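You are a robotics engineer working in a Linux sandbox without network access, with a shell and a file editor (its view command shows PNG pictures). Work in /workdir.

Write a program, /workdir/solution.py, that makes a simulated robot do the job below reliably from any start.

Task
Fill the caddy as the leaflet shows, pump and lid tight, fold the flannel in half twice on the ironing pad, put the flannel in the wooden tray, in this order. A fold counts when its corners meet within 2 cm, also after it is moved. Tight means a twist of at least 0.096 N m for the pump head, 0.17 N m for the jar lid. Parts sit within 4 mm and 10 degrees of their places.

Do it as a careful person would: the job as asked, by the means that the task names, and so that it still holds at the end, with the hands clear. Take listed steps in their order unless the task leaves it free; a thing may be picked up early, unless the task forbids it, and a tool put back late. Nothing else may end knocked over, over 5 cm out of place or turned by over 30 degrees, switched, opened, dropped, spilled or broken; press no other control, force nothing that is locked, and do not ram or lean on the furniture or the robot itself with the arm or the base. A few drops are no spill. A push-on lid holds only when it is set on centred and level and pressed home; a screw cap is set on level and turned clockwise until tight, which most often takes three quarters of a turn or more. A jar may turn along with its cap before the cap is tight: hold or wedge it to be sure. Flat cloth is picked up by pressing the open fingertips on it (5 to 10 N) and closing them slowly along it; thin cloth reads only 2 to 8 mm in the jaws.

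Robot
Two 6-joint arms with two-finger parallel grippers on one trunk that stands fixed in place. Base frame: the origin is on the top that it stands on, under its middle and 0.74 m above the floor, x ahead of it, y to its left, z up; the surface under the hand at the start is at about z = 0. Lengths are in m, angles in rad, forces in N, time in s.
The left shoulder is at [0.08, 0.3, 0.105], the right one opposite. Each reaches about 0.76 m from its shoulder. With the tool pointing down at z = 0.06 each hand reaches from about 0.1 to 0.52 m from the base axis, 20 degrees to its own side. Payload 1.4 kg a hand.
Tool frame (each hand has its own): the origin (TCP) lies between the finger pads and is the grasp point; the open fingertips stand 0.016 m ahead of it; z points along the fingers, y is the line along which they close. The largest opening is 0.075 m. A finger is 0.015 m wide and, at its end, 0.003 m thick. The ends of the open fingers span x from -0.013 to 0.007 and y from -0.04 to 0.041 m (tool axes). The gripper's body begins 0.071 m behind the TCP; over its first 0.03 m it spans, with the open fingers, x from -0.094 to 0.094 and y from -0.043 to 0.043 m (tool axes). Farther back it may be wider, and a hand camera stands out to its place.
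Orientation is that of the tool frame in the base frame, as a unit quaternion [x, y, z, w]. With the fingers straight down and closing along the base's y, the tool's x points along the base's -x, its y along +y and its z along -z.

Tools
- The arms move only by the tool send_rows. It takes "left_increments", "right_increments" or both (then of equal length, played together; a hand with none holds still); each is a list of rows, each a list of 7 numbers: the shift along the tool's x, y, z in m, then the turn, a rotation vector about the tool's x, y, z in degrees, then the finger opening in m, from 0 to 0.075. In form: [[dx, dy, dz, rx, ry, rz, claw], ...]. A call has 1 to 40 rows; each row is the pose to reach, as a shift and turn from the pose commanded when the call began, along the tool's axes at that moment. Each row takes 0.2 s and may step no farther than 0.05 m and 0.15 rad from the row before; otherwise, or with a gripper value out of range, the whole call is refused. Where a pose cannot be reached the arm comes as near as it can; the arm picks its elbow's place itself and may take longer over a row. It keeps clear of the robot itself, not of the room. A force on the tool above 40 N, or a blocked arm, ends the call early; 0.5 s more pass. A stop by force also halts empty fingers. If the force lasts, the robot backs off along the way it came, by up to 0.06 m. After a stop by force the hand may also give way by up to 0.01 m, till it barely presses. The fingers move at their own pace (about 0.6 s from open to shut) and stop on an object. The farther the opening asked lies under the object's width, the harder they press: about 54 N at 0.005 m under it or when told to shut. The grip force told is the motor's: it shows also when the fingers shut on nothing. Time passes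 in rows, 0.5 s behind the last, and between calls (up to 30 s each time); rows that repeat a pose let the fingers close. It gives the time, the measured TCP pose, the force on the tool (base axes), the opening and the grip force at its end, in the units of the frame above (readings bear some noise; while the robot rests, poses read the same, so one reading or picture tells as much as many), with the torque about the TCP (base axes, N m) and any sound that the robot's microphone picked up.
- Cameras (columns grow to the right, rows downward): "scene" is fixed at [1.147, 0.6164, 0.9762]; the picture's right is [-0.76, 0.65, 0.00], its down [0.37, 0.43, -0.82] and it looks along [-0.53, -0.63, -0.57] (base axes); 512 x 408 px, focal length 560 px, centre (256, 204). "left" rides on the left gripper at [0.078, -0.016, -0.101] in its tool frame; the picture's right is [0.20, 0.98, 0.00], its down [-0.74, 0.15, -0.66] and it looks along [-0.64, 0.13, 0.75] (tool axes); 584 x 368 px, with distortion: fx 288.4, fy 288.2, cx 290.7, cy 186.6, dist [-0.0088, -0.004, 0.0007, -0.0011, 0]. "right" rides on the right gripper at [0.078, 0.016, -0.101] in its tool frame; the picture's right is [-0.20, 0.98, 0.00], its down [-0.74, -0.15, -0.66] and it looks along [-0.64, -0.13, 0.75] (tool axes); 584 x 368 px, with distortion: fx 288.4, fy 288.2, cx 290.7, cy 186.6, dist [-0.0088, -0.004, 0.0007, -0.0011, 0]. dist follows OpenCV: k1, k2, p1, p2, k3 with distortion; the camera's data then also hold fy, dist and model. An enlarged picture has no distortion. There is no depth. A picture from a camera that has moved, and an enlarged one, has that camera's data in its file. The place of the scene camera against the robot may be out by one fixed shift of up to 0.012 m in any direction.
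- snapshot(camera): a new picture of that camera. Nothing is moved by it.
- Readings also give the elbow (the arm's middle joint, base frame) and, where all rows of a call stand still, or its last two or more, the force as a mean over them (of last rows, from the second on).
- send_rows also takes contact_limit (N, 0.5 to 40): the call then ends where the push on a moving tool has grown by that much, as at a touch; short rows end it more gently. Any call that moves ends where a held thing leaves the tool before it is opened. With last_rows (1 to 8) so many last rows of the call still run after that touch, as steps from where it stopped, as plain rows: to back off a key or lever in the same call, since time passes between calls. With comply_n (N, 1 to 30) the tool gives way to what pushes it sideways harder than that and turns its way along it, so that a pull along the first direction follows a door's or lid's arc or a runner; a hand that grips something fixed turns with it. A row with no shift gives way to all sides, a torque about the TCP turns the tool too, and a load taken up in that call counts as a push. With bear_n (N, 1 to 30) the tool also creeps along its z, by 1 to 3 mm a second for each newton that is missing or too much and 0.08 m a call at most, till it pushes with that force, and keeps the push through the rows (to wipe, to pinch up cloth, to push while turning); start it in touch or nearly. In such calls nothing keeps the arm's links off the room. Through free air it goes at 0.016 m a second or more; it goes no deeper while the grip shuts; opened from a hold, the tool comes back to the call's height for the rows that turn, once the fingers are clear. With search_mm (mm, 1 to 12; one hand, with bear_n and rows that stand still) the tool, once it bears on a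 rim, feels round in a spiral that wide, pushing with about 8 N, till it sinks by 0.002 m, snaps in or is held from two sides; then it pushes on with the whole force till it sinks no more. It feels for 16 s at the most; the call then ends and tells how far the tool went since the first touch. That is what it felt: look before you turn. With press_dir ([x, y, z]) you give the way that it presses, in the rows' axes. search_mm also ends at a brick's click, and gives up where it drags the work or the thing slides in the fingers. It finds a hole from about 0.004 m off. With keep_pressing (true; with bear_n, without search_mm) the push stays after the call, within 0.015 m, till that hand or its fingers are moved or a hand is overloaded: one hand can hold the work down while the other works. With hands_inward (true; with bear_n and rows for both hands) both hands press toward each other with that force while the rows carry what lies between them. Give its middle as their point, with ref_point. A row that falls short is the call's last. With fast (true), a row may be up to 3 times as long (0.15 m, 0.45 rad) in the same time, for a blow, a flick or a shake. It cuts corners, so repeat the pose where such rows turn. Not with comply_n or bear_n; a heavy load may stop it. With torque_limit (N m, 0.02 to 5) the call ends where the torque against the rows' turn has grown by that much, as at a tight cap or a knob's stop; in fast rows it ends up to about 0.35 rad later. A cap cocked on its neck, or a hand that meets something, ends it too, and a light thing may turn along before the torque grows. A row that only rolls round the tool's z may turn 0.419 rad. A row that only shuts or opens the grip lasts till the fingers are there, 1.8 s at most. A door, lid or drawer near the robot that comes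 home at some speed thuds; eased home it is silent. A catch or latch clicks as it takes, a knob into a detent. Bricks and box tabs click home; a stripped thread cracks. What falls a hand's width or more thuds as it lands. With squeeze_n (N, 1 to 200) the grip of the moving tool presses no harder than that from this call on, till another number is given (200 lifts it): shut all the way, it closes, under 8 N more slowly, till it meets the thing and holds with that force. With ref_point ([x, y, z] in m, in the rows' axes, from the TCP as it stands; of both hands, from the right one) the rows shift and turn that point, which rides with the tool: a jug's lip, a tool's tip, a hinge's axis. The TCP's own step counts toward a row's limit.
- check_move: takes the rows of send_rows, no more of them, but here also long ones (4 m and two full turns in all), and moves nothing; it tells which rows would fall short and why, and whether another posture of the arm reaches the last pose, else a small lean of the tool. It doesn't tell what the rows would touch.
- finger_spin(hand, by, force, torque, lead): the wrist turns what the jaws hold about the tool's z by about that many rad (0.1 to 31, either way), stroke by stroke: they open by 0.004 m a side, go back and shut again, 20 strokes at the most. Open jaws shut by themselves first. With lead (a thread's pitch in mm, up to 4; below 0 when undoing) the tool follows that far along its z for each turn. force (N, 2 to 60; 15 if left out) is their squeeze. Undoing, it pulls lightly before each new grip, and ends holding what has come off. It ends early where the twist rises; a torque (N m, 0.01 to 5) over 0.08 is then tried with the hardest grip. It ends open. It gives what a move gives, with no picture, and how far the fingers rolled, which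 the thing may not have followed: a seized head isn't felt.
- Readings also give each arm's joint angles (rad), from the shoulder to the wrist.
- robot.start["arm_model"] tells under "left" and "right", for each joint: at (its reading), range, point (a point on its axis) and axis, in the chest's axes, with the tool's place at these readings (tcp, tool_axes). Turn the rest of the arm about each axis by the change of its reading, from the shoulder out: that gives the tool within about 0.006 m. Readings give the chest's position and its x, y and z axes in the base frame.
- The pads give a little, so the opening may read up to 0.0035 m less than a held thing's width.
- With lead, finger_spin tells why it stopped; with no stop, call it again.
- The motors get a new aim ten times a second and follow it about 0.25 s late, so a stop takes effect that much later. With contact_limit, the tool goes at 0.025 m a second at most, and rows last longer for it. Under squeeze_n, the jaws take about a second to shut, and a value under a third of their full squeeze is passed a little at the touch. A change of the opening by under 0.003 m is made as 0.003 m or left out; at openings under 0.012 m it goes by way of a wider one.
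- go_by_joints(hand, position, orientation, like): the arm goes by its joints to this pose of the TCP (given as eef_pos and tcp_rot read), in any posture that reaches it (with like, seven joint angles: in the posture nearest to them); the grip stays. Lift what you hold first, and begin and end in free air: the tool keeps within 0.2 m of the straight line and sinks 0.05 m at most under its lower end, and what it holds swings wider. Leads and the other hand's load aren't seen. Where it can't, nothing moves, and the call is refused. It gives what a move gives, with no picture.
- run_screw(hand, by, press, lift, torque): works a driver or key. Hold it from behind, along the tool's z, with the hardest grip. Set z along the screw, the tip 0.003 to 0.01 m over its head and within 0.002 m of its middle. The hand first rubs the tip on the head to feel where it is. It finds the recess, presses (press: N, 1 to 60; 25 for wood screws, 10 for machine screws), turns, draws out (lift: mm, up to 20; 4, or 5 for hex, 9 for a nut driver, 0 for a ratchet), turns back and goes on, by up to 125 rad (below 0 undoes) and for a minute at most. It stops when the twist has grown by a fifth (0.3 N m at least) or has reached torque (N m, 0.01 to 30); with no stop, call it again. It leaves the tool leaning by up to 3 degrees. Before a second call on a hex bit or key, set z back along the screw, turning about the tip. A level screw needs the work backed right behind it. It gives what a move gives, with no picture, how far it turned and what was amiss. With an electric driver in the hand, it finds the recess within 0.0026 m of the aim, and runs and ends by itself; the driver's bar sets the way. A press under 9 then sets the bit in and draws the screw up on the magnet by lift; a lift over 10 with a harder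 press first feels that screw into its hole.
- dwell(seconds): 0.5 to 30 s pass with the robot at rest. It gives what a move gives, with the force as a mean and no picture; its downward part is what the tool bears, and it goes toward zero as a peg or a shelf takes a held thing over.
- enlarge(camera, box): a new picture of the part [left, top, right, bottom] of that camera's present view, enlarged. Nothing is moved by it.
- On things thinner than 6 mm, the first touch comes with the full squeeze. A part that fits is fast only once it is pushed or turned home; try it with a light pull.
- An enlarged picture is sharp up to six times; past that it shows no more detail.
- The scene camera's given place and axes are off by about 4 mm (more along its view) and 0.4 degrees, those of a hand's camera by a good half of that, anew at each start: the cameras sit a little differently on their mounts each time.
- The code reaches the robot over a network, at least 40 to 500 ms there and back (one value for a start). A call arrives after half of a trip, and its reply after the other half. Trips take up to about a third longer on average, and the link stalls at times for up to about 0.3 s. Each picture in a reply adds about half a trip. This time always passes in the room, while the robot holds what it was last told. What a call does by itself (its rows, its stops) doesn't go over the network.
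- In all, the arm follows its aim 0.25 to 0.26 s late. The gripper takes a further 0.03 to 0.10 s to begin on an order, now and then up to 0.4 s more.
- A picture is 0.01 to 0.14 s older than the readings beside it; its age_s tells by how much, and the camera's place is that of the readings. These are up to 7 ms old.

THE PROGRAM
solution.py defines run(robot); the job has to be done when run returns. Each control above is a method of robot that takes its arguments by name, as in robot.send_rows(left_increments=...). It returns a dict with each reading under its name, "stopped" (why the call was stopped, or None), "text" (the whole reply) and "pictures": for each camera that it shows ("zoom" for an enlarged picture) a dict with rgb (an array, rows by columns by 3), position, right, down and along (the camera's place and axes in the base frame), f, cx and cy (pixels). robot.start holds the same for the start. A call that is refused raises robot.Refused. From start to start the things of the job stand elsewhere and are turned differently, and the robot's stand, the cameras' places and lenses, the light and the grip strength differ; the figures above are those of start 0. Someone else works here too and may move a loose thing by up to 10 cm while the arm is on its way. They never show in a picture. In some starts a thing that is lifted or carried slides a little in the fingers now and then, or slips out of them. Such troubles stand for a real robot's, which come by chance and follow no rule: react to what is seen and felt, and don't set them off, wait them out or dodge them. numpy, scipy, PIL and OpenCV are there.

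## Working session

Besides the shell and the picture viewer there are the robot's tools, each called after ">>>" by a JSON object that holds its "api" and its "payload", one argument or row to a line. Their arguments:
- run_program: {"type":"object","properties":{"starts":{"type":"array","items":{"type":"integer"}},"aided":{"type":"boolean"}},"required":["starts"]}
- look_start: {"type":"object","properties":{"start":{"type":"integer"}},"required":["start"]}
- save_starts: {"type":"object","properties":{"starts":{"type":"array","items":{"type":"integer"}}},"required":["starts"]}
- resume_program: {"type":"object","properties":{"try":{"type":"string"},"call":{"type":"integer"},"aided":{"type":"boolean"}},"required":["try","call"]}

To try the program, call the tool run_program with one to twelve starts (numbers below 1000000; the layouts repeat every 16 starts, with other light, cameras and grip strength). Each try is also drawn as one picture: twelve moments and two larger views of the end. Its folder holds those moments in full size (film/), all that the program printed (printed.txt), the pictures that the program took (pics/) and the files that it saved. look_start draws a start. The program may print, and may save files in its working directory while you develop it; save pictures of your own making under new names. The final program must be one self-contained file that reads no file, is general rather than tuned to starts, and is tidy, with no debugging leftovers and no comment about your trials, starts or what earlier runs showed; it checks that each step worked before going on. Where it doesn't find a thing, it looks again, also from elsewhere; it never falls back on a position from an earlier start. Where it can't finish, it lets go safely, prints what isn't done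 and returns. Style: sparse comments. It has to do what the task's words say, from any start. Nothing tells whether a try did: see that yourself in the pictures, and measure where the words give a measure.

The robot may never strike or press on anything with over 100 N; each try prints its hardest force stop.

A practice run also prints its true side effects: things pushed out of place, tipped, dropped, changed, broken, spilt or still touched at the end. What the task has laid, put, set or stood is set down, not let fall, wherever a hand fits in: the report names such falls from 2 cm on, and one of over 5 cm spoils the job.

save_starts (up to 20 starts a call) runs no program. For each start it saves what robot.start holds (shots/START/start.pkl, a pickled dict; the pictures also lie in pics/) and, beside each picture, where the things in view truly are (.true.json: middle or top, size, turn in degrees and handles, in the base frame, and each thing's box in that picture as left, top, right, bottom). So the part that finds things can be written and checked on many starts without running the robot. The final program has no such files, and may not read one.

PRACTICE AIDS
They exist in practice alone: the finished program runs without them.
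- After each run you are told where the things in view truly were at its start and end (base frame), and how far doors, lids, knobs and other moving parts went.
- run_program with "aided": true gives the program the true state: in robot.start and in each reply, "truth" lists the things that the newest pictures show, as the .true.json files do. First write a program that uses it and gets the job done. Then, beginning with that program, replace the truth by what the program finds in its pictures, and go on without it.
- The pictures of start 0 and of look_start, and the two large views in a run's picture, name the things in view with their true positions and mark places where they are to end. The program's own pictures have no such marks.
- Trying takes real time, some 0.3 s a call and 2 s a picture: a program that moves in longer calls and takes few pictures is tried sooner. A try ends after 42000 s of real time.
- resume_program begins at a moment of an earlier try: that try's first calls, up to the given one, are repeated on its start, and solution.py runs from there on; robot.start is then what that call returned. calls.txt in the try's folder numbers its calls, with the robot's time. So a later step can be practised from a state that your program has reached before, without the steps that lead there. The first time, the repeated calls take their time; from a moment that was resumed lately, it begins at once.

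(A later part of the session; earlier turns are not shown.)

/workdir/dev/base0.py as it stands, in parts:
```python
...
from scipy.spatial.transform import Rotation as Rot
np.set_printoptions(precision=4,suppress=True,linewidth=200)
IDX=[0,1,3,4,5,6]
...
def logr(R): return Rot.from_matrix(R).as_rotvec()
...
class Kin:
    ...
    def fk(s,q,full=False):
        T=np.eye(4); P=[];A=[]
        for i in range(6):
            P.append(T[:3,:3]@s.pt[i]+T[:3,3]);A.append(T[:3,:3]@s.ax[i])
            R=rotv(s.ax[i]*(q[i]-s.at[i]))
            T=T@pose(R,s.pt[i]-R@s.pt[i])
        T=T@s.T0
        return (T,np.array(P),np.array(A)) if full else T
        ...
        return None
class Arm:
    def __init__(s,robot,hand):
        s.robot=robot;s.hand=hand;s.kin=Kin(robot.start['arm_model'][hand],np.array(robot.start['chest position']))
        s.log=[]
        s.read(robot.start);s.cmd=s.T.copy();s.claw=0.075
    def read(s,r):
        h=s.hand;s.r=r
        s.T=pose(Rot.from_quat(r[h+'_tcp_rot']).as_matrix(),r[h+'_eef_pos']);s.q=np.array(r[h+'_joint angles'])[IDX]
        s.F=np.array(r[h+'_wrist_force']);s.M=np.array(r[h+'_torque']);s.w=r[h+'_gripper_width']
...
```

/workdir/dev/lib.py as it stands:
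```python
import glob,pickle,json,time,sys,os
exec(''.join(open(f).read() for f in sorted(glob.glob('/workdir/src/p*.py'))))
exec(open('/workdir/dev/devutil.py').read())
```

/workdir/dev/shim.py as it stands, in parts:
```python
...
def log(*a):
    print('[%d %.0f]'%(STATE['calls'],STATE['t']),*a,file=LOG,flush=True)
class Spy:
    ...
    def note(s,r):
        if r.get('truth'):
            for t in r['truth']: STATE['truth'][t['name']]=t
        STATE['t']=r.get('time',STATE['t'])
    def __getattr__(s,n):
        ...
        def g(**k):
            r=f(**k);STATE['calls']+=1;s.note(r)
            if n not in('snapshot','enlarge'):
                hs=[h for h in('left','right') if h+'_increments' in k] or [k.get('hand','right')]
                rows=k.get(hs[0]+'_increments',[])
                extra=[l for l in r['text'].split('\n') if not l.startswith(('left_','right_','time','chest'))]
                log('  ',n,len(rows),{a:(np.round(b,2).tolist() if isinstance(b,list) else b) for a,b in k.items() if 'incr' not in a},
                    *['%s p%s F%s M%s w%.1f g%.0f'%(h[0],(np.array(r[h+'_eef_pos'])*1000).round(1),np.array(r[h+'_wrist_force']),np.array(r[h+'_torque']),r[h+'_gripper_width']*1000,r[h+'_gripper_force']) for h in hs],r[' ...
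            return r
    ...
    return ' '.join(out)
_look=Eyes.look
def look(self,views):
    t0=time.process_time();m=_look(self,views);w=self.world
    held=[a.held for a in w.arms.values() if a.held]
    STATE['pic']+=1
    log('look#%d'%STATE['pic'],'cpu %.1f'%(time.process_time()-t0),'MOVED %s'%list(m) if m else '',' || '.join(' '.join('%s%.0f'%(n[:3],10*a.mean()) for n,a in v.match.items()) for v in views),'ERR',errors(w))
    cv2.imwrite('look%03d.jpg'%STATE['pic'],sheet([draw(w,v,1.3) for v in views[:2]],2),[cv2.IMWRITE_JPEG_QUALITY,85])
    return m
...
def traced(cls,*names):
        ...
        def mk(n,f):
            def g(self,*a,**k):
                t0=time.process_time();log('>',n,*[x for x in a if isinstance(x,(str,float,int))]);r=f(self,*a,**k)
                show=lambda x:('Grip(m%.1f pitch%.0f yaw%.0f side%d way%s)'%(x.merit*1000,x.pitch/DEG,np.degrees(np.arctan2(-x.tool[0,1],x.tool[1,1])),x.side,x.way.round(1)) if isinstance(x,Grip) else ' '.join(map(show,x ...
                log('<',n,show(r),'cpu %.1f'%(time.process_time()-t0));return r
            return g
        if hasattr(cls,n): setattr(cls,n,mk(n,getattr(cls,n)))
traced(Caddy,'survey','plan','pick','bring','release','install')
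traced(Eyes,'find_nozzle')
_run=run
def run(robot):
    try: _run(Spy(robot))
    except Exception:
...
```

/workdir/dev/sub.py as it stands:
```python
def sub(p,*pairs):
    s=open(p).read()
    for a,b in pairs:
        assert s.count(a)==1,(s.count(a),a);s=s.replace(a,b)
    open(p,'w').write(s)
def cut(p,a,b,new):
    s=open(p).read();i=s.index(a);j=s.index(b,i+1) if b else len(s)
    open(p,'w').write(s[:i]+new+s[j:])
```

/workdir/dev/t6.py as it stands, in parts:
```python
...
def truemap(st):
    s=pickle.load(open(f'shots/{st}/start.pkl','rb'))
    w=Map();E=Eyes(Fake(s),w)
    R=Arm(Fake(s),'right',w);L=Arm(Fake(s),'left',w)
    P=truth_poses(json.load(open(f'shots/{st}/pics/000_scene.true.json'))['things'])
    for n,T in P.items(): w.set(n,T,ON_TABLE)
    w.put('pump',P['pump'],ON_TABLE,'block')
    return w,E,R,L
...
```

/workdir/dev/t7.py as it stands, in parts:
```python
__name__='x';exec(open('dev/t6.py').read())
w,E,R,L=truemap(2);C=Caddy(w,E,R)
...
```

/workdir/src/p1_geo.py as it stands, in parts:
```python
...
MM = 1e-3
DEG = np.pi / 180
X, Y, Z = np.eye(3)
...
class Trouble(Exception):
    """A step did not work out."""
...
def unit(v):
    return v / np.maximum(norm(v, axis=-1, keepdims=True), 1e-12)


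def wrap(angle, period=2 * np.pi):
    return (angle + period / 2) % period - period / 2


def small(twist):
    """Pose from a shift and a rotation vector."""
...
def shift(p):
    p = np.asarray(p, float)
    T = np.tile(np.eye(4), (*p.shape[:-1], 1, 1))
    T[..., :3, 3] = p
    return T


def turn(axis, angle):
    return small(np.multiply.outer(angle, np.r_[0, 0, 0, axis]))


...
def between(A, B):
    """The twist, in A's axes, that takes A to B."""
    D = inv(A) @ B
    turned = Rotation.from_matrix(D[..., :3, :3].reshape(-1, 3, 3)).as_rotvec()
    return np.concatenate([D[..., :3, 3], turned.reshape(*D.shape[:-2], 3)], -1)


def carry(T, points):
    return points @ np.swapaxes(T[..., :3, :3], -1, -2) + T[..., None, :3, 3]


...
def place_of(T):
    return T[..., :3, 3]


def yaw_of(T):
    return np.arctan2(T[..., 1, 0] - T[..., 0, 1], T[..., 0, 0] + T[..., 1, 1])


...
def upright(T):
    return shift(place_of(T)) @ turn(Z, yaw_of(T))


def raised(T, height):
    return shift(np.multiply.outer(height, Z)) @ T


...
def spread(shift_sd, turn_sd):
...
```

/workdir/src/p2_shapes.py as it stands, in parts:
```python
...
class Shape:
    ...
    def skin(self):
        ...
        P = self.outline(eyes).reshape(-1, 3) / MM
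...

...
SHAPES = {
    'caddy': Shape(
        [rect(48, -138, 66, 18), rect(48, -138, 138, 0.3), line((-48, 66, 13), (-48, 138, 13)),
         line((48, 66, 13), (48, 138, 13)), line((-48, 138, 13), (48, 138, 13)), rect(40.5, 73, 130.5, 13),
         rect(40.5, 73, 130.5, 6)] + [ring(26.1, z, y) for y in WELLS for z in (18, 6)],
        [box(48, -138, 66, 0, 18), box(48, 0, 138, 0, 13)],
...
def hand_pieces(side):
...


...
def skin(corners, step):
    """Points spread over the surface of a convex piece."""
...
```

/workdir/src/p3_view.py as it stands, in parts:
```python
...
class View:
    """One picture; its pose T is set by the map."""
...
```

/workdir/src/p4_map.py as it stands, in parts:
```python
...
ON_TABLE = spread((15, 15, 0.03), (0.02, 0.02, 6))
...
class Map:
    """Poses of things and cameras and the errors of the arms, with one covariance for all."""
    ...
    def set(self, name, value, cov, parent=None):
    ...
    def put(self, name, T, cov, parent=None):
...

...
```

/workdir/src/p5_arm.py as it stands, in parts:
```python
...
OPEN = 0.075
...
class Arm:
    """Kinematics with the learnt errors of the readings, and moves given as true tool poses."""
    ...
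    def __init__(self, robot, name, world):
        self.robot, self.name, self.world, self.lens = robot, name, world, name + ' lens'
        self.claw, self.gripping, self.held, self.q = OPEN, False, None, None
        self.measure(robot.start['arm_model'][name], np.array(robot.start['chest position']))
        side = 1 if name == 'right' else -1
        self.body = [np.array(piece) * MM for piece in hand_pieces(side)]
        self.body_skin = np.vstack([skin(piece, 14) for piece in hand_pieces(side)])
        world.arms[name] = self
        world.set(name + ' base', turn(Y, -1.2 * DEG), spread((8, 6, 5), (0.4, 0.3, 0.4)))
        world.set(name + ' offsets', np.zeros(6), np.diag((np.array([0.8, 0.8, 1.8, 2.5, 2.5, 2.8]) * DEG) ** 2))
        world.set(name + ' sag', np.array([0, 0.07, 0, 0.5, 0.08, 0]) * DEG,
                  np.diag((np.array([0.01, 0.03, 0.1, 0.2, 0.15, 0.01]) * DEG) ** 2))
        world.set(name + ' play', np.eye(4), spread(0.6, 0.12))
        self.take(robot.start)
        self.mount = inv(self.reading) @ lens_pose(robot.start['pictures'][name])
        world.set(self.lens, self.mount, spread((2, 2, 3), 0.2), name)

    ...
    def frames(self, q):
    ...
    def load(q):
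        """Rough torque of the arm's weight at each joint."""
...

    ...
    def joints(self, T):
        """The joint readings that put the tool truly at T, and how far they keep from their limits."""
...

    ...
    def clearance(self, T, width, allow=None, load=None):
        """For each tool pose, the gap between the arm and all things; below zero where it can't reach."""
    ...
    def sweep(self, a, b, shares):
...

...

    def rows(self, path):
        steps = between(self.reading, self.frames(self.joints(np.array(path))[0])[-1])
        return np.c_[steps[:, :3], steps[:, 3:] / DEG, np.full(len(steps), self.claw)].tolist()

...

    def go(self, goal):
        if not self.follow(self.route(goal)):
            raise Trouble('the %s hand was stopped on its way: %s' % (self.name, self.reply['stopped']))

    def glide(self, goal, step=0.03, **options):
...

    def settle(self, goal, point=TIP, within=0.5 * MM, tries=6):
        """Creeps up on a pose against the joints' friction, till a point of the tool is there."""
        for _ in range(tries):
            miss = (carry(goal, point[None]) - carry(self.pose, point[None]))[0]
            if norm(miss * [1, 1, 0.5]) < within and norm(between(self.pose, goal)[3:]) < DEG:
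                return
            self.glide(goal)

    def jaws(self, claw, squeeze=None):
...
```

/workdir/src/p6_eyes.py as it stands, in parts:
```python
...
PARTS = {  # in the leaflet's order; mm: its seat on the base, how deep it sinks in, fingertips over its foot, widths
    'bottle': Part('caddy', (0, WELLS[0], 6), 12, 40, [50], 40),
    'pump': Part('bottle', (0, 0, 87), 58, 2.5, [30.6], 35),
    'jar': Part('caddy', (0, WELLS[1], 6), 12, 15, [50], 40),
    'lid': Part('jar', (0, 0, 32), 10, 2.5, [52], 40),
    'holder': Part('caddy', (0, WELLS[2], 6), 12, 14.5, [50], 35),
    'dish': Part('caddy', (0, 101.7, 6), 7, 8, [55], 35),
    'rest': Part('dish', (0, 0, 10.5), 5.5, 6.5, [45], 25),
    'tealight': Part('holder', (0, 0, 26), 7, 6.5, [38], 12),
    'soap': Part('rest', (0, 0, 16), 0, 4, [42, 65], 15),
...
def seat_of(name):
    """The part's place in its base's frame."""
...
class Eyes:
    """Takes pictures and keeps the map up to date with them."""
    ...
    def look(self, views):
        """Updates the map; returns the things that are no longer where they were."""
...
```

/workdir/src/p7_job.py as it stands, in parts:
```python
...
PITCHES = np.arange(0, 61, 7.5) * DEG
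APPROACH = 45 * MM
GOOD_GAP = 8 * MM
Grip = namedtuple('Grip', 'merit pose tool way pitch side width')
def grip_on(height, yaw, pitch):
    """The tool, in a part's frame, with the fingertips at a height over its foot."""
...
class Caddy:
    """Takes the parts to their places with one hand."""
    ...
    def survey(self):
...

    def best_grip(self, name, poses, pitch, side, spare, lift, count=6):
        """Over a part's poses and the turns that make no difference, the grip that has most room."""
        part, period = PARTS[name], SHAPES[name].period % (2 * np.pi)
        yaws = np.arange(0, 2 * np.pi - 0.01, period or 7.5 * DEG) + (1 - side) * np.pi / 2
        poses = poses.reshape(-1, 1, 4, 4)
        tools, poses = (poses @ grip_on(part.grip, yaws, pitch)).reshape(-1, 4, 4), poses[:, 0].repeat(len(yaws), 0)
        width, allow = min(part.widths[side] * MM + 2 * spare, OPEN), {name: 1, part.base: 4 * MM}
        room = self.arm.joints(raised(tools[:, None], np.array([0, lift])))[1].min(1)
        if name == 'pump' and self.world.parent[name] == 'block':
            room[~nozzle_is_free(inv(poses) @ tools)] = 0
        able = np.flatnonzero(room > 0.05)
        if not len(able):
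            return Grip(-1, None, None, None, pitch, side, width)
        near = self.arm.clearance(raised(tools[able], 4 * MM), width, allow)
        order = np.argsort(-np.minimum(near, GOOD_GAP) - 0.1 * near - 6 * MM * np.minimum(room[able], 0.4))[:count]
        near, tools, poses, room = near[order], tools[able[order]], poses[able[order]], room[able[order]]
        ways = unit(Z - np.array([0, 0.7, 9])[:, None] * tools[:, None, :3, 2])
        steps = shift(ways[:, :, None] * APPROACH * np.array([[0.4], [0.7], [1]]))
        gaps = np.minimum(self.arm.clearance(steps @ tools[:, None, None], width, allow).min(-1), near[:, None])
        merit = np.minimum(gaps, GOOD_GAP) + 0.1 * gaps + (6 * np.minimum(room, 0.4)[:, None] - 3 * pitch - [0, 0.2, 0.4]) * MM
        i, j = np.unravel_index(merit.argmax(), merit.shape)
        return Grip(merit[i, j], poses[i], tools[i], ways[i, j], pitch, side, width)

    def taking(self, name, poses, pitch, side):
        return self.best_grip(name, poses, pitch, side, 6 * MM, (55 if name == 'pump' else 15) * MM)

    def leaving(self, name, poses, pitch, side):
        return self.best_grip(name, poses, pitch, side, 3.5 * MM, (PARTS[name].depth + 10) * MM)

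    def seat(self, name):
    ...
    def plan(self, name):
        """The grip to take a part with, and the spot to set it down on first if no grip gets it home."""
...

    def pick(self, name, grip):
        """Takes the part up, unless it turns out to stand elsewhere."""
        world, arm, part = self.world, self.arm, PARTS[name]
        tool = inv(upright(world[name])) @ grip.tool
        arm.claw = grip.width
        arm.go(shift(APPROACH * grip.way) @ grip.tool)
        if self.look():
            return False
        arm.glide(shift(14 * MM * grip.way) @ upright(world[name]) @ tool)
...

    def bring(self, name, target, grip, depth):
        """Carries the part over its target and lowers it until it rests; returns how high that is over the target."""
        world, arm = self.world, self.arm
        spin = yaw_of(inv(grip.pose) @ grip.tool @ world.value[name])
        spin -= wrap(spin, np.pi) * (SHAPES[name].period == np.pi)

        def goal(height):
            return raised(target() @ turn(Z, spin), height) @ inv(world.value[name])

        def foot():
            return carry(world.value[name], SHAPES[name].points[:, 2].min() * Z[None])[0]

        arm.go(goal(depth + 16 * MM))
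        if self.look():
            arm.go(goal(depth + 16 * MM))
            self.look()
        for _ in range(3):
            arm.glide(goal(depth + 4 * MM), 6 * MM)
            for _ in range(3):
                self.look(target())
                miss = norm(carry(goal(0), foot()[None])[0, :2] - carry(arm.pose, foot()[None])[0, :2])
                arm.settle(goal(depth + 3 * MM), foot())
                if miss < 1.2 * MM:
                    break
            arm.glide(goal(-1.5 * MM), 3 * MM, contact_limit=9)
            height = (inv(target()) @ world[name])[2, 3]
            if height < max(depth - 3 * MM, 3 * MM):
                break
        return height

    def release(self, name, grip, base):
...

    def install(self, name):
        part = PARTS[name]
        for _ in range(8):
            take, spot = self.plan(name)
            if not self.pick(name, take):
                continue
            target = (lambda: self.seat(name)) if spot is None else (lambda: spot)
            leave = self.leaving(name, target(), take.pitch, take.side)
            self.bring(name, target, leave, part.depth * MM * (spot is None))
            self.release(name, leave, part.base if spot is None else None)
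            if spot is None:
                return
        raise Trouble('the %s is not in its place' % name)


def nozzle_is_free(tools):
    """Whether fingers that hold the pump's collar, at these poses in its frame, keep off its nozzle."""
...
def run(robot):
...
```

View /workdir/runs/008_start2/film.png

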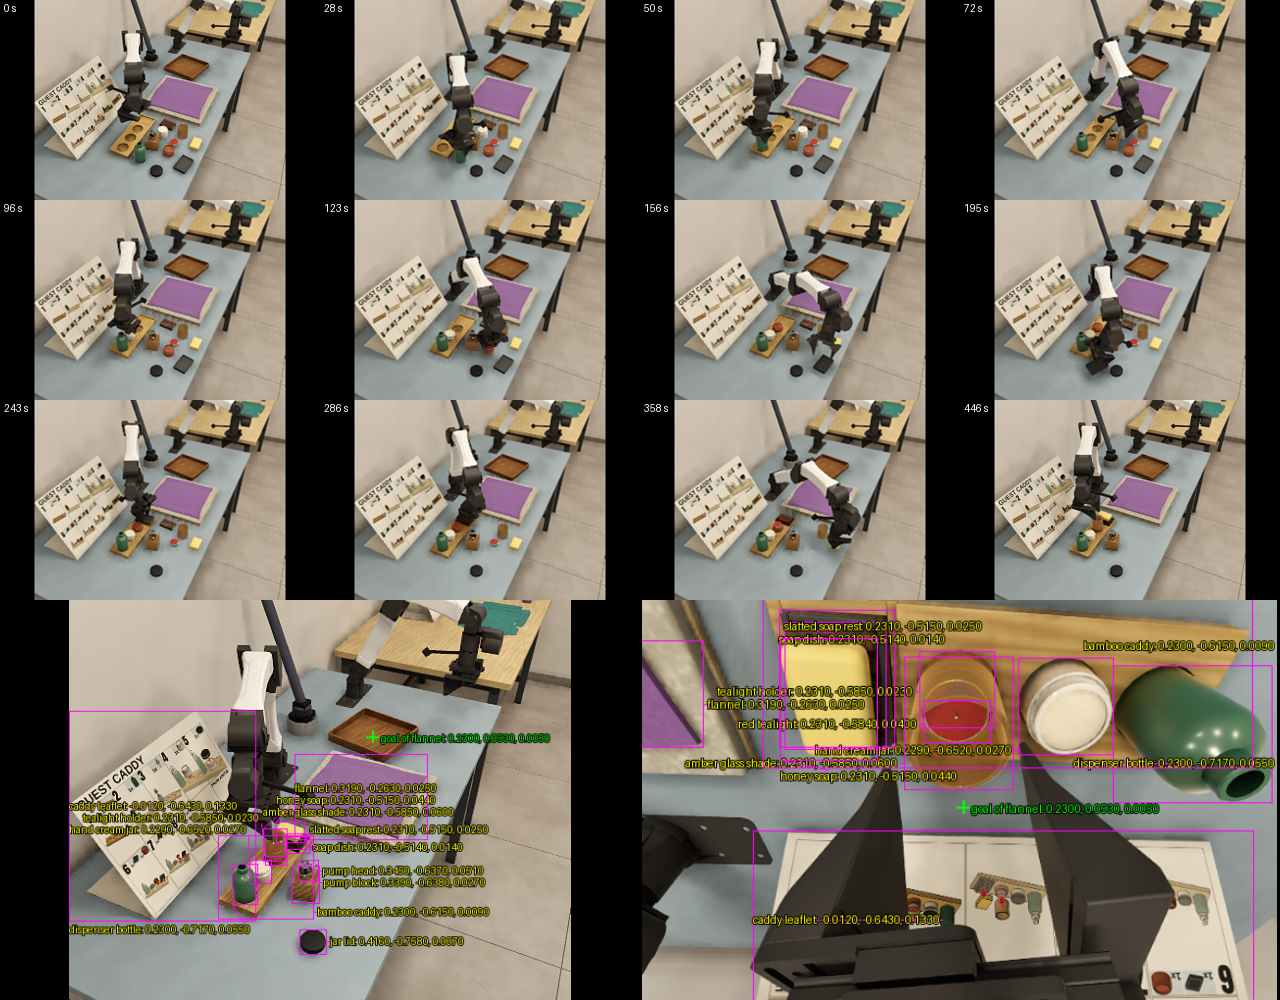

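```bash
cd /workdir && sed -i "s/extra=\[l for l in r\['text'\].split('\\\\n') if not l.startswith(('left_','right_','time','chest'))\]/extra=[l for l in r['text'].split('\\\\n') if not l.startswith(('left_','right_','time','chest','right joints allow','left joints allow'))]/" dev/shim.py; grep -n "extra=" dev/shim.py | cut -c1-200; tail -n +91 runs/008_start2/log.txt | sed 's/right joints allow.*//; s/ERR.*//' | grep -E "< (plan|pick|bring)|MOVED|contact|squeeze" | cut -c1-170
```

```text
20:                extra=[l for l in r['text'].split('\n') if not l.startswith(('left_','right_','time','chest','right joints allow','left joints allow'))]
[82 121]    send_rows 2 {'squeeze_n': 35} r p[ 415.7 -660.4   41.8] F[-0.7  2.2  0. ] M[-0.04 -0.04 -0.01] w49.0 g33  
[83 123] < pick True cpu 0.9
[86 128] look#18 cpu 2.3 MOVED ['tealight'] cad7 bot8 dis4 hol7 tea8 jar8 blo10 pum9 lea8 || cad10 bot8 lid7 dis8 res10 hol8 tea4 jar9 soa7 blo10 sha7 pum6 pad10 lea10 
[98 146]    send_rows 8 {'contact_limit': 9} r p[ 227.8 -602.7   48.6] F[-0.5 -0.1 -0.3] M[ 0.03 -0.01  0.  ] w49.0 g32  
[98 146] < bring 0.0004628428123257559 cpu 6.8
[102 150] < plan Grip(m9.1 pitch38 yaw-89 side0 way[0. 0. 1.]) [ 0.3353 -0.7762 -0.    ] cpu 1.2
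[113 170]    send_rows 2 {'squeeze_n': 35} r p[ 504.6 -684.6   34.3] F[-0.5 -0.8  0.3] M[ 0.06 -0.02  0.02] w54.5 g34  
[114 172] < pick True cpu 2.9
[142 202]    send_rows 4 {'contact_limit': 9} r p[ 335.5 -783.1   37.2] F[-2.3  3.4 -1. ] M[ 0.   -0.03  0.  ] w54.5 g34  
[142 202] < bring 0.0027115143565854464 cpu 1.3
[146 206] < plan Grip(m8.2 pitch30 yaw-118 side0 way[0.2 0.4 0.9]) None cpu 0.1
[149 209] look#30 cpu 2.1 MOVED ['tealight'] cad10 bot6 lid9 dis9 jar9 blo10 lea10 fin10 || cad9 bot7 lid7 dis8 res10 hol7 tea7 soa7 sha7 pad10 lea9 
[149 209] < pick False cpu 2.2
[149 209] < plan Grip(m8.1 pitch30 yaw-118 side0 way[0.2 0.4 0.9]) None cpu 0.1
[158 222]    send_rows 2 {'squeeze_n': 35} r p[ 329.7 -793.4   36.7] F[ 1.  -1.9  1.5] M[0.13 0.02 0.03] w54.5 g30  
[159 224] < pick True cpu 0.7
[182 252]    send_rows 6 {'contact_limit': 9} r p[ 220.9 -531.6   45.1] F[-0.6  2.6  1.6] M[ 0.09  0.21 -0.05] w54.5 g30  
[182 252] < bring 0.002275128876781176 cpu 2.1
[186 255] < plan Grip(m11.4 pitch0 yaw-5 side0 way[0. 0. 1.]) None cpu 0.1
[195 269]    send_rows 2 {'squeeze_n': 25} r p[ 342.5 -497.1   20.7] F[ 0.4 -0.3  0.5] M[0.02 0.02 0.01] w44.3 g24  
[196 271] < pick True cpu 0.8
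[209 288]    send_rows 6 {'contact_limit': 9} r p[ 229.  -528.2   40.3] F[ 1.2 -0.9  1.4] M[ 0.04  0.05 -0.03] w44.3 g24  
[209 288] < bring 0.0022356734885389876 cpu 2.4
[213 291] look#42 cpu 2.1 MOVED ['tealight'] cad9 bot10 lid9 dis5 res9 hol8 tea9 jar8 soa1 blo10 sha5 pad10 fin10 || cad8 dis8 res10 hol9 jar9 pum8 pad10 lea10 
[213 291] < plan Grip(m11.0 pitch7 yaw-52 side0 way[0. 0. 1.]) None cpu 0.4
[216 298] look#43 cpu 2.3 MOVED ['tealight'] cad8 tea9 soa9 blo9 sha7 pum5 fin10 || cad9 bot8 lid8 dis9 res9 hol8 tea4 jar8 soa7 blo9 sha5 pum7 pad10 lea10 
[216 298] < pick False cpu 2.4
[216 298] < plan Grip(m11.1 pitch7 yaw-60 side0 way[0. 0. 1.]) None cpu 0.4
[225 312]    send_rows 2 {'squeeze_n': 12} r p[ 416.2 -600.8   26.6] F[-0.1  0.3  0.2] M[ 0.01 -0.03  0.01] w36.3 g10  
[226 314] < pick True cpu 0.7
[236 328]    send_rows 6 {'contact_limit': 9} r p[ 226.5 -601.    62.6] F[ 0.3 -1.7  4.4] M[ 0.12  0.05 -0.01] w36.3 g9  
[246 339]    send_rows 7 {'contact_limit': 9} r p[ 227.8 -601.8   62.3] F[ 0.  -1.2  6.2] M[ 0.12  0.06 -0.01] w36.3 g9  
[252 346]    send_rows 6 {'contact_limit': 9} r p[ 226.8 -600.6   62.6] F[ 0.1 -0.9  4.8] M[ 0.13 -0.02  0.03] w36.4 g10  
[252 346] < bring 0.006019760665380472 cpu 2.1
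[256 349] < plan Grip(m10.4 pitch15 yaw3 side1 way[0. 0. 1.]) None cpu 0.2
[264 363]    send_rows 2 {'squeeze_n': 15} r p[ 508.5 -561.6   27.6] F[ 0.8 -0.5 -0.6] M[0.   0.01 0.  ] w64.7 g15  
[265 365] < pick True cpu 0.5
[289 392]    send_rows 4 {'contact_limit': 9} r p[ 230.  -529.4   59. ] F[-0.2  0.7  0.9] M[0.06 0.01 0.01] w64.7 g15  
[289 392] < bring 0.001501889517785987 cpu 1.7
[293 396] < plan Grip(m12.4 pitch0 yaw68 side0 way[0. 0. 1.]) None cpu 0.3
[304 416]    send_rows 2 {'squeeze_n': 20} r p[ 432.6 -527.5   43.6] F[-0.7  0.6 -1. ] M[-0.01 -0.03  0.02] w50.2 g19  
[305 417] < pick True cpu 0.5
[320 441]    send_rows 9 {'contact_limit': 9} r p[ 225.1 -603.5   84.5] F[-0.4 -1.5  3.8] M[0.12 0.1  0.04] w50.2 g20  
[320 441] < bring 0.001715759650967777 cpu 1.6
```

View /workdir/runs/008_start2/look014.jpg

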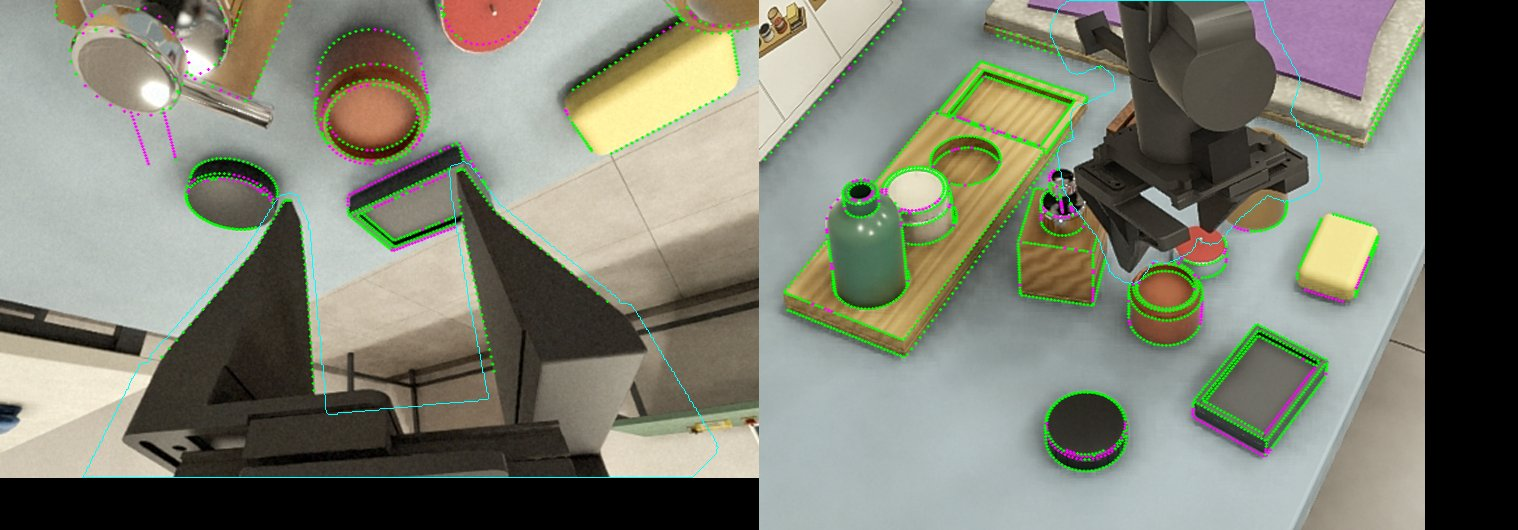

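```bash
cd /workdir && cat > dev/t8.py <<'E'
__name__='x';exec(open('dev/t6.py').read())
w,E,R,L=truemap(2)
D=pickle.load(open('runs/006_start2/data.pkl','rb'))
np.set_printoptions(precision=1,suppress=True,linewidth=200)
exec(open('dev/base0.py').read().split('class Arm')[0].replace('np.set_printoptions','dict'))
s=pickle.load(open('shots/2/start.pkl','rb'));K=Kin(s['arm_model']['right'],np.array(s['chest position']))
E=[];prev=None
for i,d in enumerate(D):
    C=K.fk(d['qc']);e=(d['T'][:3,3]-C[:3,3])*1000;r=np.degrees(logr(d['T'][:3,:3]@C[:3,:3].T))
    if prev is not None:
        dc=(C[:3,3]-prev[0][:3,3])*1000;E.append(np.r_[d['n'],d['hold'],dc,e,prev[1],d['t']-prev[2]])
        if i<32 or i>148: print(i,d['n'],d['hold'],'dt %.2f'%(d['t']-prev[2]),'dc',dc,'e',e,'r',r)
    prev=C,e,d['t']
E=np.array(E)
for n in (1,3):
  for h in (0,3):
    m=(E[:,0]==n)&(E[:,1]==h);print(n,h,m.sum(),E[m,5:8].mean(0),E[m,5:8].std(0),'dt',E[m,11].mean().round(2))
E
python dev/t8.py
```

```text
1 1 0 dt 1.10 dc [ 0.5  0.7 -0.5] e [-0.2  0.4  1.5] r [ 0.1 -0.2  0.1]
2 1 0 dt 1.00 dc [ 0.1 -0.3  0.3] e [-0.3  0.6  1.3] r [ 0.1 -0.1  0.1]
3 1 3 dt 1.80 dc [ 2.2 -1.3  4.9] e [-1.1  2.1 -3.1] r [ 0.7  0.2 -0.1]
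4 3 3 dt 2.20 dc [1.6 2.  1.1] e [-0.8  0.4 -2.8] r [ 0.6  0.  -0.2]
5 1 3 dt 1.60 dc [-1.5 -1.5 -0.5] e [-0.3  1.5 -2.3] r [ 0.6  0.1 -0. ]
6 3 3 dt 2.10 dc [-0.4 -0.1  0. ] e [ 0.1  0.3 -1. ] r [ 0.5 -0.   0.1]
7 1 0 dt 1.10 dc [-0.   0.1 -0.3] e [ 0.1  0.2 -0.7] r [ 0.5 -0.1  0. ]
8 1 3 dt 1.60 dc [ 0.4 -1.5  0.4] e [-0.3  0.7 -1.1] r [0.4 0.1 0.1]
9 3 0 dt 1.40 dc [0.3 1.3 1.3] e [ 0.  -0.1 -2.4] r [ 0.4  0.1 -0.1]
10 1 3 dt 1.70 dc [ 4.9 -1.6  4.3] e [-1.2  1.1 -3.9] r [0.8 0.2 0.2]
11 3 0 dt 1.50 dc [-5.9  0.8  0.9] e [ 2.   1.1 -2.2] r [0.3 0.3 0.3]
12 3 0 dt 1.40 dc [-0.   0.  -0.7] e [ 1.1  0.3 -2.2] r [0.2 0.1 0. ]
13 1 3 dt 1.70 dc [-0.4 -0.4  0.9] e [ 1.5  0.8 -3. ] r [0.5 0.1 0.1]
14 1 3 dt 1.60 dc [0.  0.1 0.1] e [ 1.3  0.8 -2.9] r [0.5 0.  0. ]
15 3 0 dt 1.50 dc [-0.1  0.1 -1. ] e [ 1.3  0.7 -2. ] r [0.3 0.  0.1]
16 3 0 dt 1.40 dc [ 0.3 -0.4  0.7] e [-0.3  0.7 -2.8] r [ 0.7 -0.  -0. ]
17 1 3 dt 1.70 dc [ 0.1 -0.1 -0.1] e [ 0.3  0.1 -1.2] r [ 0.5 -0.1 -0.1]
18 3 0 dt 1.40 dc [-0.8 -2.6  2.6] e [ 0.3  1.7 -3. ] r [0.7 0.4 0.1]
19 3 0 dt 1.50 dc [-0.1  0.3 -0.9] e [ 0.3  0.9 -1.7] r [0.5 0.3 0.3]
20 3 0 dt 1.40 dc [ 0.6 -0.1 -0.1] e [ 0.2  0.6 -1.6] r [0.4 0.2 0.2]
21 1 0 dt 1.10 dc [-0.1  1.6  5.8] e [ 1.2 -0.1 -1.8] r [ 0.2  0.3 -0. ]
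22 3 0 dt 1.60 dc [ 2.1  0.9 -7.6] e [-0.4 -0.4  2.9] r [-0.4  0.1 -0.2]
23 3 0 dt 1.40 dc [ 0.2 -0.6  0.5] e [-0.7  0.1  2.5] r [-0.4  0.1 -0.4]
24 1 0 dt 1.10 dc [-1.6  3.3  0. ] e [-0.8  0.2  0.9] r [-0.2 -0.2 -0.1]
25 3 0 dt 1.40 dc [-0.7 -1.2  4.1] e [-0.4  0.6 -1.5] r [ 0.4  0.1 -0.1]
26 1 0 dt 1.10 dc [-3.9  0.2 -5. ] e [ 1.1 -1.   2.3] r [-0.4 -0.1  0.4]
27 1 0 dt 1.10 dc [-0.5 -1.7 -0.2] e [-0.7 -0.1  0.4] r [-0.1  0.2  0.1]
28 3 0 dt 1.40 dc [ 0.9 -0.3  0.5] e [-0.5  0.3  0.8] r [ 0.1  0.1 -0.1]
29 1 0 dt 1.10 dc [-0.1 -0.  -0.5] e [0.4 0.8 0.8] r [0.1 0.1 0. ]
30 1 0 dt 1.00 dc [ 0.1 -0.1 -0.2] e [0.6 0.8 0.8] r [ 0.1  0.  -0. ]
31 1 0 dt 1.00 dc [0.4 1.3 4.7] e [ 0.3 -0.3 -2.7] r [0.4 0.4 0.1]
149 3 0 dt 1.40 dc [-0.8 -0.   0. ] e [ 1.3 -0.6  1.2] r [ 0.  -0.4  0.3]
150 1 0 dt 1.10 dc [0. 0. 0.] e [ 1.4 -0.5  1.1] r [ 0.  -0.4  0.3]
151 1 0 dt 1.00 dc [0. 0. 0.] e [ 1.3 -0.5  1.1] r [ 0.  -0.4  0.3]
152 1 0 dt 1.00 dc [0. 0. 0.] e [ 1.3 -0.5  1.1] r [ 0.  -0.4  0.3]
153 1 0 dt 1.30 dc [0. 0. 0.] e [ 1.3 -0.5  1.1] r [ 0.  -0.4  0.3]
154 1 0 dt 1.10 dc [0. 0. 0.] e [ 1.3 -0.5  1. ] r [ 0.  -0.4  0.3]
155 1 0 dt 1.10 dc [0. 0. 0.] e [ 1.2 -0.5  1. ] r [ 0.  -0.4  0.3]
156 1 0 dt 1.00 dc [0. 0. 0.] e [ 1.2 -0.4  1. ] r [ 0.  -0.4  0.3]
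157 1 0 dt 1.10 dc [0. 0. 0.] e [ 1.2 -0.4  1. ] r [ 0.  -0.4  0.3]
158 1 0 dt 1.10 dc [0. 0. 0.] e [ 1.2 -0.4  1. ] r [ 0.  -0.4  0.3]
159 1 0 dt 1.00 dc [0. 0. 0.] e [ 1.2 -0.4  0.9] r [ 0.  -0.4  0.3]
1 0 62 [ 0.4  0.  -0.2] [0.9 0.8 1.6] dt 1.06
1 3 27 [ 0.   0.5 -0.7] [0.8 0.7 1.9] dt 1.68
3 0 39 [ 0.5  0.1 -0.7] [0.8 0.9 1.8] dt 1.45
3 3 31 [ 0.2  0.  -0.7] [0.8 0.8 1.7] dt 2.07
```

```bash
cd /workdir && cat > dev/t7.py <<'E'
__name__='x';exec(open('dev/t6.py').read())
Ys=np.arange(-180,91,7.5)
print('      ',''.join('%-4d'%y if y%30==0 else '' for y in Ys[::2]).replace('','')); 
for st in (0,1,6,15):
    w,E,R,L=truemap(st);C=Caddy(w,E,R)
    for n in list(PARTS)[:4]:
        w.set(n,seat_of(n),ON_TABLE,PARTS[n].base)
        if n=='pump': w.put(n,shift(place_of(w[n])),ON_TABLE,'bottle')
        if n in('pump','lid'):
            print(st,n)
            for p in PITCHES:
                T=shift(place_of(w[n]))@grip_on(4,Ys*DEG,p)
                c=R.clearance(T,{'pump':.066,'lid':.060}[n],{n:1,PARTS[n].base:.004});room=R.joints(raised(T[:,None],np.array([0,.004])))[1].min(1)
                ok=(c>.005)&(room>.05);runs=np.flatnonzero(np.diff(np.r_[0,ok,0])).reshape(-1,2)
                print('  %2.0f'%(p/DEG),[(int(Ys[a]),int(Ys[b-1])) for a,b in runs],end='')
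                if n=='pump' and st==0:
                    a=np.arange(-180,180,5);f=nozzle_is_free(grip_on(4,a*DEG,p));print('   free',[(int(a[i]),int(a[j-1])) for i,j in np.flatnonzero(np.diff(np.r_[0,f,0])).reshape(-1,2)])
            print()
E
python dev/t7.py
```

```text
       -180-150-120-90 -60 -30 0   30  60  90  
0 pump
   0 []   free [(-180, -145), (-15, 15), (145, 175)]
   7 []   free [(-180, -150), (-15, 15), (150, 175)]
  15 [(-135, 0)]   free [(-180, -155), (-15, 15), (155, 175)]
  22 [(-142, 7)]   free [(-180, -160), (-20, 20), (160, 175)]
  30 [(-142, 7)]   free [(-180, -165), (-25, 25), (165, 175)]
  38 [(-142, -22)]   free [(-180, -165), (-35, 35), (165, 175)]
  45 [(-142, -37)]   free [(-180, -165), (-40, 40), (165, 175)]
  52 [(-142, -45)]   free [(-180, -165), (-50, 50), (165, 175)]
  60 [(-142, -52)]   free [(-180, -165), (-55, 55), (165, 175)]

0 lid
   0 [(37, 52)]   7 [(45, 52)]  15 [(-82, -75)]  22 [(-112, -67)]  30 [(-135, -45)]  38 [(-150, -45)]  45 [(-135, -52)]  52 [(-135, -60)]  60 [(-135, -112)]
1 pump
   0 []   7 []  15 [(-105, -45)]  22 [(-135, -15)]  30 [(-142, -7)]  38 [(-142, -7)]  45 [(-150, -7)]  52 [(-150, 0)]  60 [(-150, 0)]
1 lid
   0 [(37, 45)]   7 []  15 [(-82, -75)]  22 [(-112, -67)]  30 [(-135, -45)]  38 [(-150, -30)]  45 [(-150, -15)]  52 [(-142, -7)]  60 [(-142, -112), (-52, -15)]
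6 pump
   0 []   7 []  15 [(-135, 0)]  22 [(-142, 7)]  30 [(-142, 0)]  38 [(-142, -30)]  45 [(-142, -37)]  52 [(-142, -45)]  60 [(-142, -52)]
6 lid
   0 [(37, 52)]   7 [(45, 52)]  15 [(-82, -75)]  22 [(-112, -67)]  30 [(-135, -45)]  38 [(-150, -52)]  45 [(-157, -60)]  52 [(-150, -150), (-135, -60)]  60 [(-135, -112)]
15 pump
   0 []   7 []  15 [(-105, -45)]  22 [(-135, -15)]  30 [(-142, -7)]  38 [(-142, -22)]  45 [(-150, -37)]  52 [(-150, -45)]  60 [(-150, -45)]
15 lid
   0 [(37, 45)]   7 []  15 [(-82, -75)]  22 [(-112, -67)]  30 [(-135, -45)]  38 [(-150, -45)]  45 [(-135, -52)]  52 [(-135, -60)]  60 [(-135, -112)]
```

```bash
cd /workdir && python - <<'E'
import sys; sys.path.insert(0,'dev')
from sub import sub,cut
sub('src/p5_arm.py',
("""        self.take(robot.start)
""","""        self.take(robot.start)
        self.command = self.reading
"""))
cut('src/p5_arm.py',"    def rows(self, path):","    def go(self, goal):",'''    def rows(self, path, trust=0.3):
        """Rows count from the last command; trust is how much of the present lag behind it is made up for."""
        self.command = self.command @ small(trust * between(self.command, self.reading))
        steps = between(self.command, self.frames(self.joints(np.array(path))[0])[-1])
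        return np.c_[steps[:, :3], steps[:, 3:] / DEG, np.full(len(steps), self.claw)].tolist()

    def moved(self, rows, reply):
        self.take(reply)
        self.command = self.command @ small(np.array(rows[-1][:6]) * ([1] * 3 + [DEG] * 3))
        lag = between(self.command, self.reading)
        if reply['stopped'] or norm(lag[:3]) > 7 * MM or norm(lag[3:]) > 2 * DEG:
            self.command = self.reading

    def send(self, rows, **options):
        self.moved(rows, self.robot.send_rows(**{self.name + '_increments': rows}, **options))
        if 'bear_n' in options:
            self.command = self.reading
        return not self.reply['stopped']

    def follow(self, path, trust=0.3, **options):
        """Sends the poses as rows; tells whether all of them ran."""
        return all(self.send(self.rows(path[i:i + 40], trust * (i == 0)), **options) for i in range(0, len(path), 40))

''')
sub('src/p5_arm.py',("""                return
            self.glide(goal)""","""                return
            self.glide(goal, trust=0.8)"""))
sub('src/p6_eyes.py',("12, 15, [50], 40)","12, 16, [50], 40)"),("58, 2.5,","58, 4,"),("10, 2.5, [52]","10, 3.5, [52]"),("12, 14.5,","12, 15.5,"),("7, 8, [55]","7, 8.5, [55]"),("5.5, 6.5,","5.5, 7.5,"),("7, 6.5, [38]","7, 8, [38]"))
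cut('src/p7_job.py',"    def pick(self, name, grip):","    def bring(",'''    def grasp(self, name, grip):
        """Closes the fingers on the part, unless it turns out to stand elsewhere."""
        world, arm, part = self.world, self.arm, PARTS[name]
        tool = inv(upright(world[name])) @ grip.tool
        arm.claw = grip.width
        arm.go(shift(APPROACH * grip.way) @ grip.tool)
        if self.look():
            return False
        arm.glide(shift(14 * MM * grip.way) @ upright(world[name]) @ tool)
        if self.look(world[name]):
            arm.glide(shift(APPROACH * grip.way) @ arm.pose)
            return False
        goal = upright(world[name]) @ tool
        arm.glide(raised(goal, -1.5 * MM), 5 * MM)
        arm.settle(goal, within=MM, tries=3)
        arm.jaws(0, part.squeeze)
        if not part.widths[grip.side] * MM - 5 * MM < arm.width < grip.width - 7 * MM:
            arm.jaws(grip.width)
            arm.glide(shift(APPROACH * grip.way) @ arm.pose)
            self.look()
            return False
        held = inv(arm.pose) @ world[name]
        skew = wrap(np.arctan2(held[1, 1], held[1, 0]), np.pi / 2) * (SHAPES[name].period == np.pi)
        held = held @ turn(Z, 0.7 * skew)
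        held[1, 3] -= carry(held, part.grip * MM * Z[None])[0, 1]
        world.set(name, held, spread(1, (1, 1, 1 + abs(skew) / DEG / 2)), arm.name)
        arm.held = name
        return True

    def pick(self, name, grip):
        if not self.grasp(name, grip):
            return False
        if not self.arm.glide(raised(self.arm.pose, (58 if name == 'pump' else 20) * MM), 15 * MM):
            raise Trouble('the %s did not come up' % name)
        return True

''')
sub('src/p7_job.py',("""    def install(self, name):""","""    def sweep(self, name, pitches, gripped=False):
        \"\"\"The grip on a seated cap from which the hand can turn it farthest, and how far.\"\"\"
        T, yaws = shift(place_of(self.seat(name))), np.arange(-180, 180, 5) * DEG
        width, best = (70 if name == 'pump' else 62) * MM, (0, None)
        for pitch in pitches:
            tools = T @ grip_on(PARTS[name].grip, yaws, pitch)
            gap = self.arm.clearance(tools, width, {name: 1, PARTS[name].base: 4 * MM})
            clear = (gap > 5 * MM) & (self.arm.joints(raised(tools, 4 * MM))[1] > 0.06)
            free = nozzle_is_free(inv(self.world[name]) @ tools) if name == 'pump' and not gripped else clear
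            lift = (PARTS[name].depth + 10) * MM if gripped else 0
            for i in sorted(np.flatnonzero(clear & free), key=lambda i: -np.argmin(clear[i::-1])):
                angle = 5 * DEG * (np.argmin(clear[i::-1]) - 1)
                grip = self.best_of(name, T[None], tools[i:i + 1], pitch, 0, width, lift) if angle > best[0] else None
                if grip and grip.merit > 4 * MM:
                    best = angle, grip
        return best

    def install(self, name):"""))
cut('src/p7_job.py',"        width, allow = min(","    def taking(",'''        if name == 'pump' and self.world.parent[name] == 'block':
            poses, tools = (T[nozzle_is_free(inv(poses) @ tools)] for T in (poses, tools))
        return self.best_of(name, poses, tools, pitch, side, min(part.widths[side] * MM + 2 * spare, OPEN), lift)

    def best_of(self, name, poses, tools, pitch, side, width, lift):
        allow = {name: 1, PARTS[name].base: 4 * MM}
        room = self.arm.joints(raised(tools[:, None], np.array([0, lift])))[1].min(1)
        able = np.flatnonzero(room > 0.05)
        if not len(able):
            return Grip(-1, None, None, None, pitch, side, width)
        near = self.arm.clearance(raised(tools[able], 4 * MM), width, allow)
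        order = np.argsort(-np.minimum(near, GOOD_GAP) - 0.1 * near - 6 * MM * np.minimum(room[able], 0.4))[:6]
        near, tools, poses, room = near[order], tools[able[order]], poses[able[order]], room[able[order]]
        ways = unit(Z - np.array([0, 0.7, 9])[:, None] * tools[:, None, :3, 2])
        steps = shift(ways[:, :, None] * APPROACH * np.array([[0.4], [0.7], [1]]))
        gaps = np.minimum(self.arm.clearance(steps @ tools[:, None, None], width, allow).min(-1), near[:, None])
        merit = np.minimum(gaps, GOOD_GAP) + 0.1 * gaps + (6 * np.minimum(room, 0.4)[:, None] - 3 * pitch - [0, 0.2, 0.4]) * MM
        i, j = np.unravel_index(merit.argmax(), merit.shape)
        return Grip(merit[i, j], poses[i], tools[i], ways[i, j], pitch, side, width)

''')
sub('src/p7_job.py',("spare, lift, count=6):","spare, lift):"))
sub('dev/shim.py',("""            r=f(**k);STATE['calls']+=1;s.note(r)
""","""            r=f(**k);STATE['calls']+=1;s.note(r)
            for c,p in (r.get('pictures') or {}).items(): p['file']=os.path.abspath('pics/%03d_%s.png'%(STATE['calls'],c));p['call']=STATE['calls']
"""),
("""    t0=time.process_time();m=_look(self,views);w=self.world
""","""    pickle.dump(dict(state=state_of(self),truth=STATE['truth'],views=[(v.camera,{k:x for k,x in v.picture.items() if k!='rgb'}) for v in views]),open('look%03d.pkl'%(STATE['pic']+1),'wb'))
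    t0=time.process_time();m=_look(self,views);w=self.world
"""),
("_look=Eyes.look","""_vinit=View.__init__
def vinit(s,p,c): _vinit(s,p,c);s.picture=p
View.__init__=vinit
def ckpt(eyes,tag=''):
    pickle.dump(dict(state_of(eyes),whole=eyes.whole.picture,S=STATE),open('ckpt%d.pkl'%STATE['calls'],'wb'));log('CKPT',STATE['calls'],tag)
def resume(robot,path):
    d=pickle.load(open(path,'rb'));STATE.update(d['S'])
    return rebuild(d,robot,d['whole'])
def tr(*names):
    return ' '.join('%s%s y%.0f t%.0f'%(n.split()[-1],(np.array(t['centre'])*1000).round().astype(int),t['yaw'],t['tilt']) for n,t in STATE['truth'].items() if any(k in n for k in names))
_look=Eyes.look"""),
("_run=run\ndef run(robot):\n    try: _run(Spy(robot))","_run=run\ndef run(robot):\n    try: globals().get('experiment',_run)(Spy(robot))"),
("'pick','bring'","'grasp','sweep','bring'"),
("log('<',n,show(r),'cpu %.1f'%(time.process_time()-t0));return r","log('<',n,show(r),'cpu %.1f'%(time.process_time()-t0))\n                if n in('survey','install','bring'): ckpt(self.eyes,n)\n                return r"))
open('dev/devutil.py','a').write('''
def state_of(eyes):
    w=eyes.world
    return dict(world={k:v for k,v in vars(w).items() if k!='arms'},eyes={k:v for k,v in vars(eyes).items() if k not in('robot','world','whole')},
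        arms={n:{k:({a:b for a,b in v.items() if a!='pictures'} if k=='reply' else v) for k,v in vars(a).items() if k not in('robot','world','body_skin')} for n,a in w.arms.items()})
def rebuild(d,robot=None,whole=None):
    w=Map();vars(w).update(d['world'])
    e=Eyes.__new__(Eyes);vars(e).update(d['eyes'],robot=robot,world=w,whole=whole and View(whole,'scene'))
    for n,v in d['arms'].items():
        a=Arm.__new__(Arm);vars(a).update(v,robot=robot,world=w,body_skin=np.vstack([skin(p,14) for p in hand_pieces(1 if n=='right' else -1)]));w.arms[n]=a
    return w,e,w.arms['right'],w.arms['left']
def load_look(folder,k):
    d=pickle.load(open('%s/look%03d.pkl'%(folder,k),'rb'));w,e,R,L=rebuild(d['state'])
    vs=[]
    for c,p in d['views']:
        fs=sorted(glob.glob(folder+'/pics/%03d_%s.png'%(p.get('call',0),'zoom' if 'zoom' in p.get('file','') else c.split()[0])))
        p['rgb']=cv2.imread(fs[0])[:,:,::-1];vs.append(View(p,c))
    return w,e,R,L,vs,d['truth']
''')
E
cat > dev/x1.py <<'E'
def turn_by(C,name,angle,**kw):
    arm,w=C.arm,C.world
    c=place_of(w[name]);n=max(1,int(np.ceil(abs(angle)/(6*DEG))))
    path=shift(c)@turn(Z,-angle*np.arange(1,n+1)/n)@shift(-c)@arm.pose
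    if 'bear_n' in kw: kw['press_dir']=(-arm.command[2,:3]).tolist()
    y0=yaw_of(w[name]);ok=arm.follow(path,**kw)
    C.look(w[name]);log('TURNED %.0f of %.0f'%(wrap(y0-yaw_of(w[name]))/DEG,angle/DEG),'h %.1f'%((inv(C.seat(name))@w[name])[2,3]*1000),tr('bottle','pump head','jar','caddy'))
    return ok
def experiment(robot):
    world = Map();eyes = Eyes(robot, world)
    right, left = Arm(robot, 'right', world), Arm(robot, 'left', world)
    C = Caddy(world, eyes, right)
    C.survey()
    for base,name in (('bottle','pump'),('jar','lid')):
        C.install(base)
        while 1:
            take,_=C.plan(name)
            if C.pick(name,take): break
        angle,grip=C.sweep(name,[take.pitch],True)
        C.bring(name,lambda:C.seat(name),grip._replace(pose=upright(C.seat(name))@turn(Z,-yaw_of(C.seat(name)))) if 0 else grip,PARTS[name].depth*MM)
        C.look(world[name]);log(tr('bottle','pump head','jar','caddy'))
        turn_by(C,name,angle,bear_n=6,torque_limit=0.25)
        C.release(name,grip,base)
        log(tr('bottle','pump head','jar','caddy'));ckpt(eyes,'first stroke')
E
grep -n "spin" src/p7_job.py
```

```text
169:        spin = yaw_of(inv(grip.pose) @ grip.tool @ world.value[name])
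170:        spin -= wrap(spin, np.pi) * (SHAPES[name].period == np.pi)
173:            return raised(target() @ turn(Z, spin), height) @ inv(world.value[name])
```

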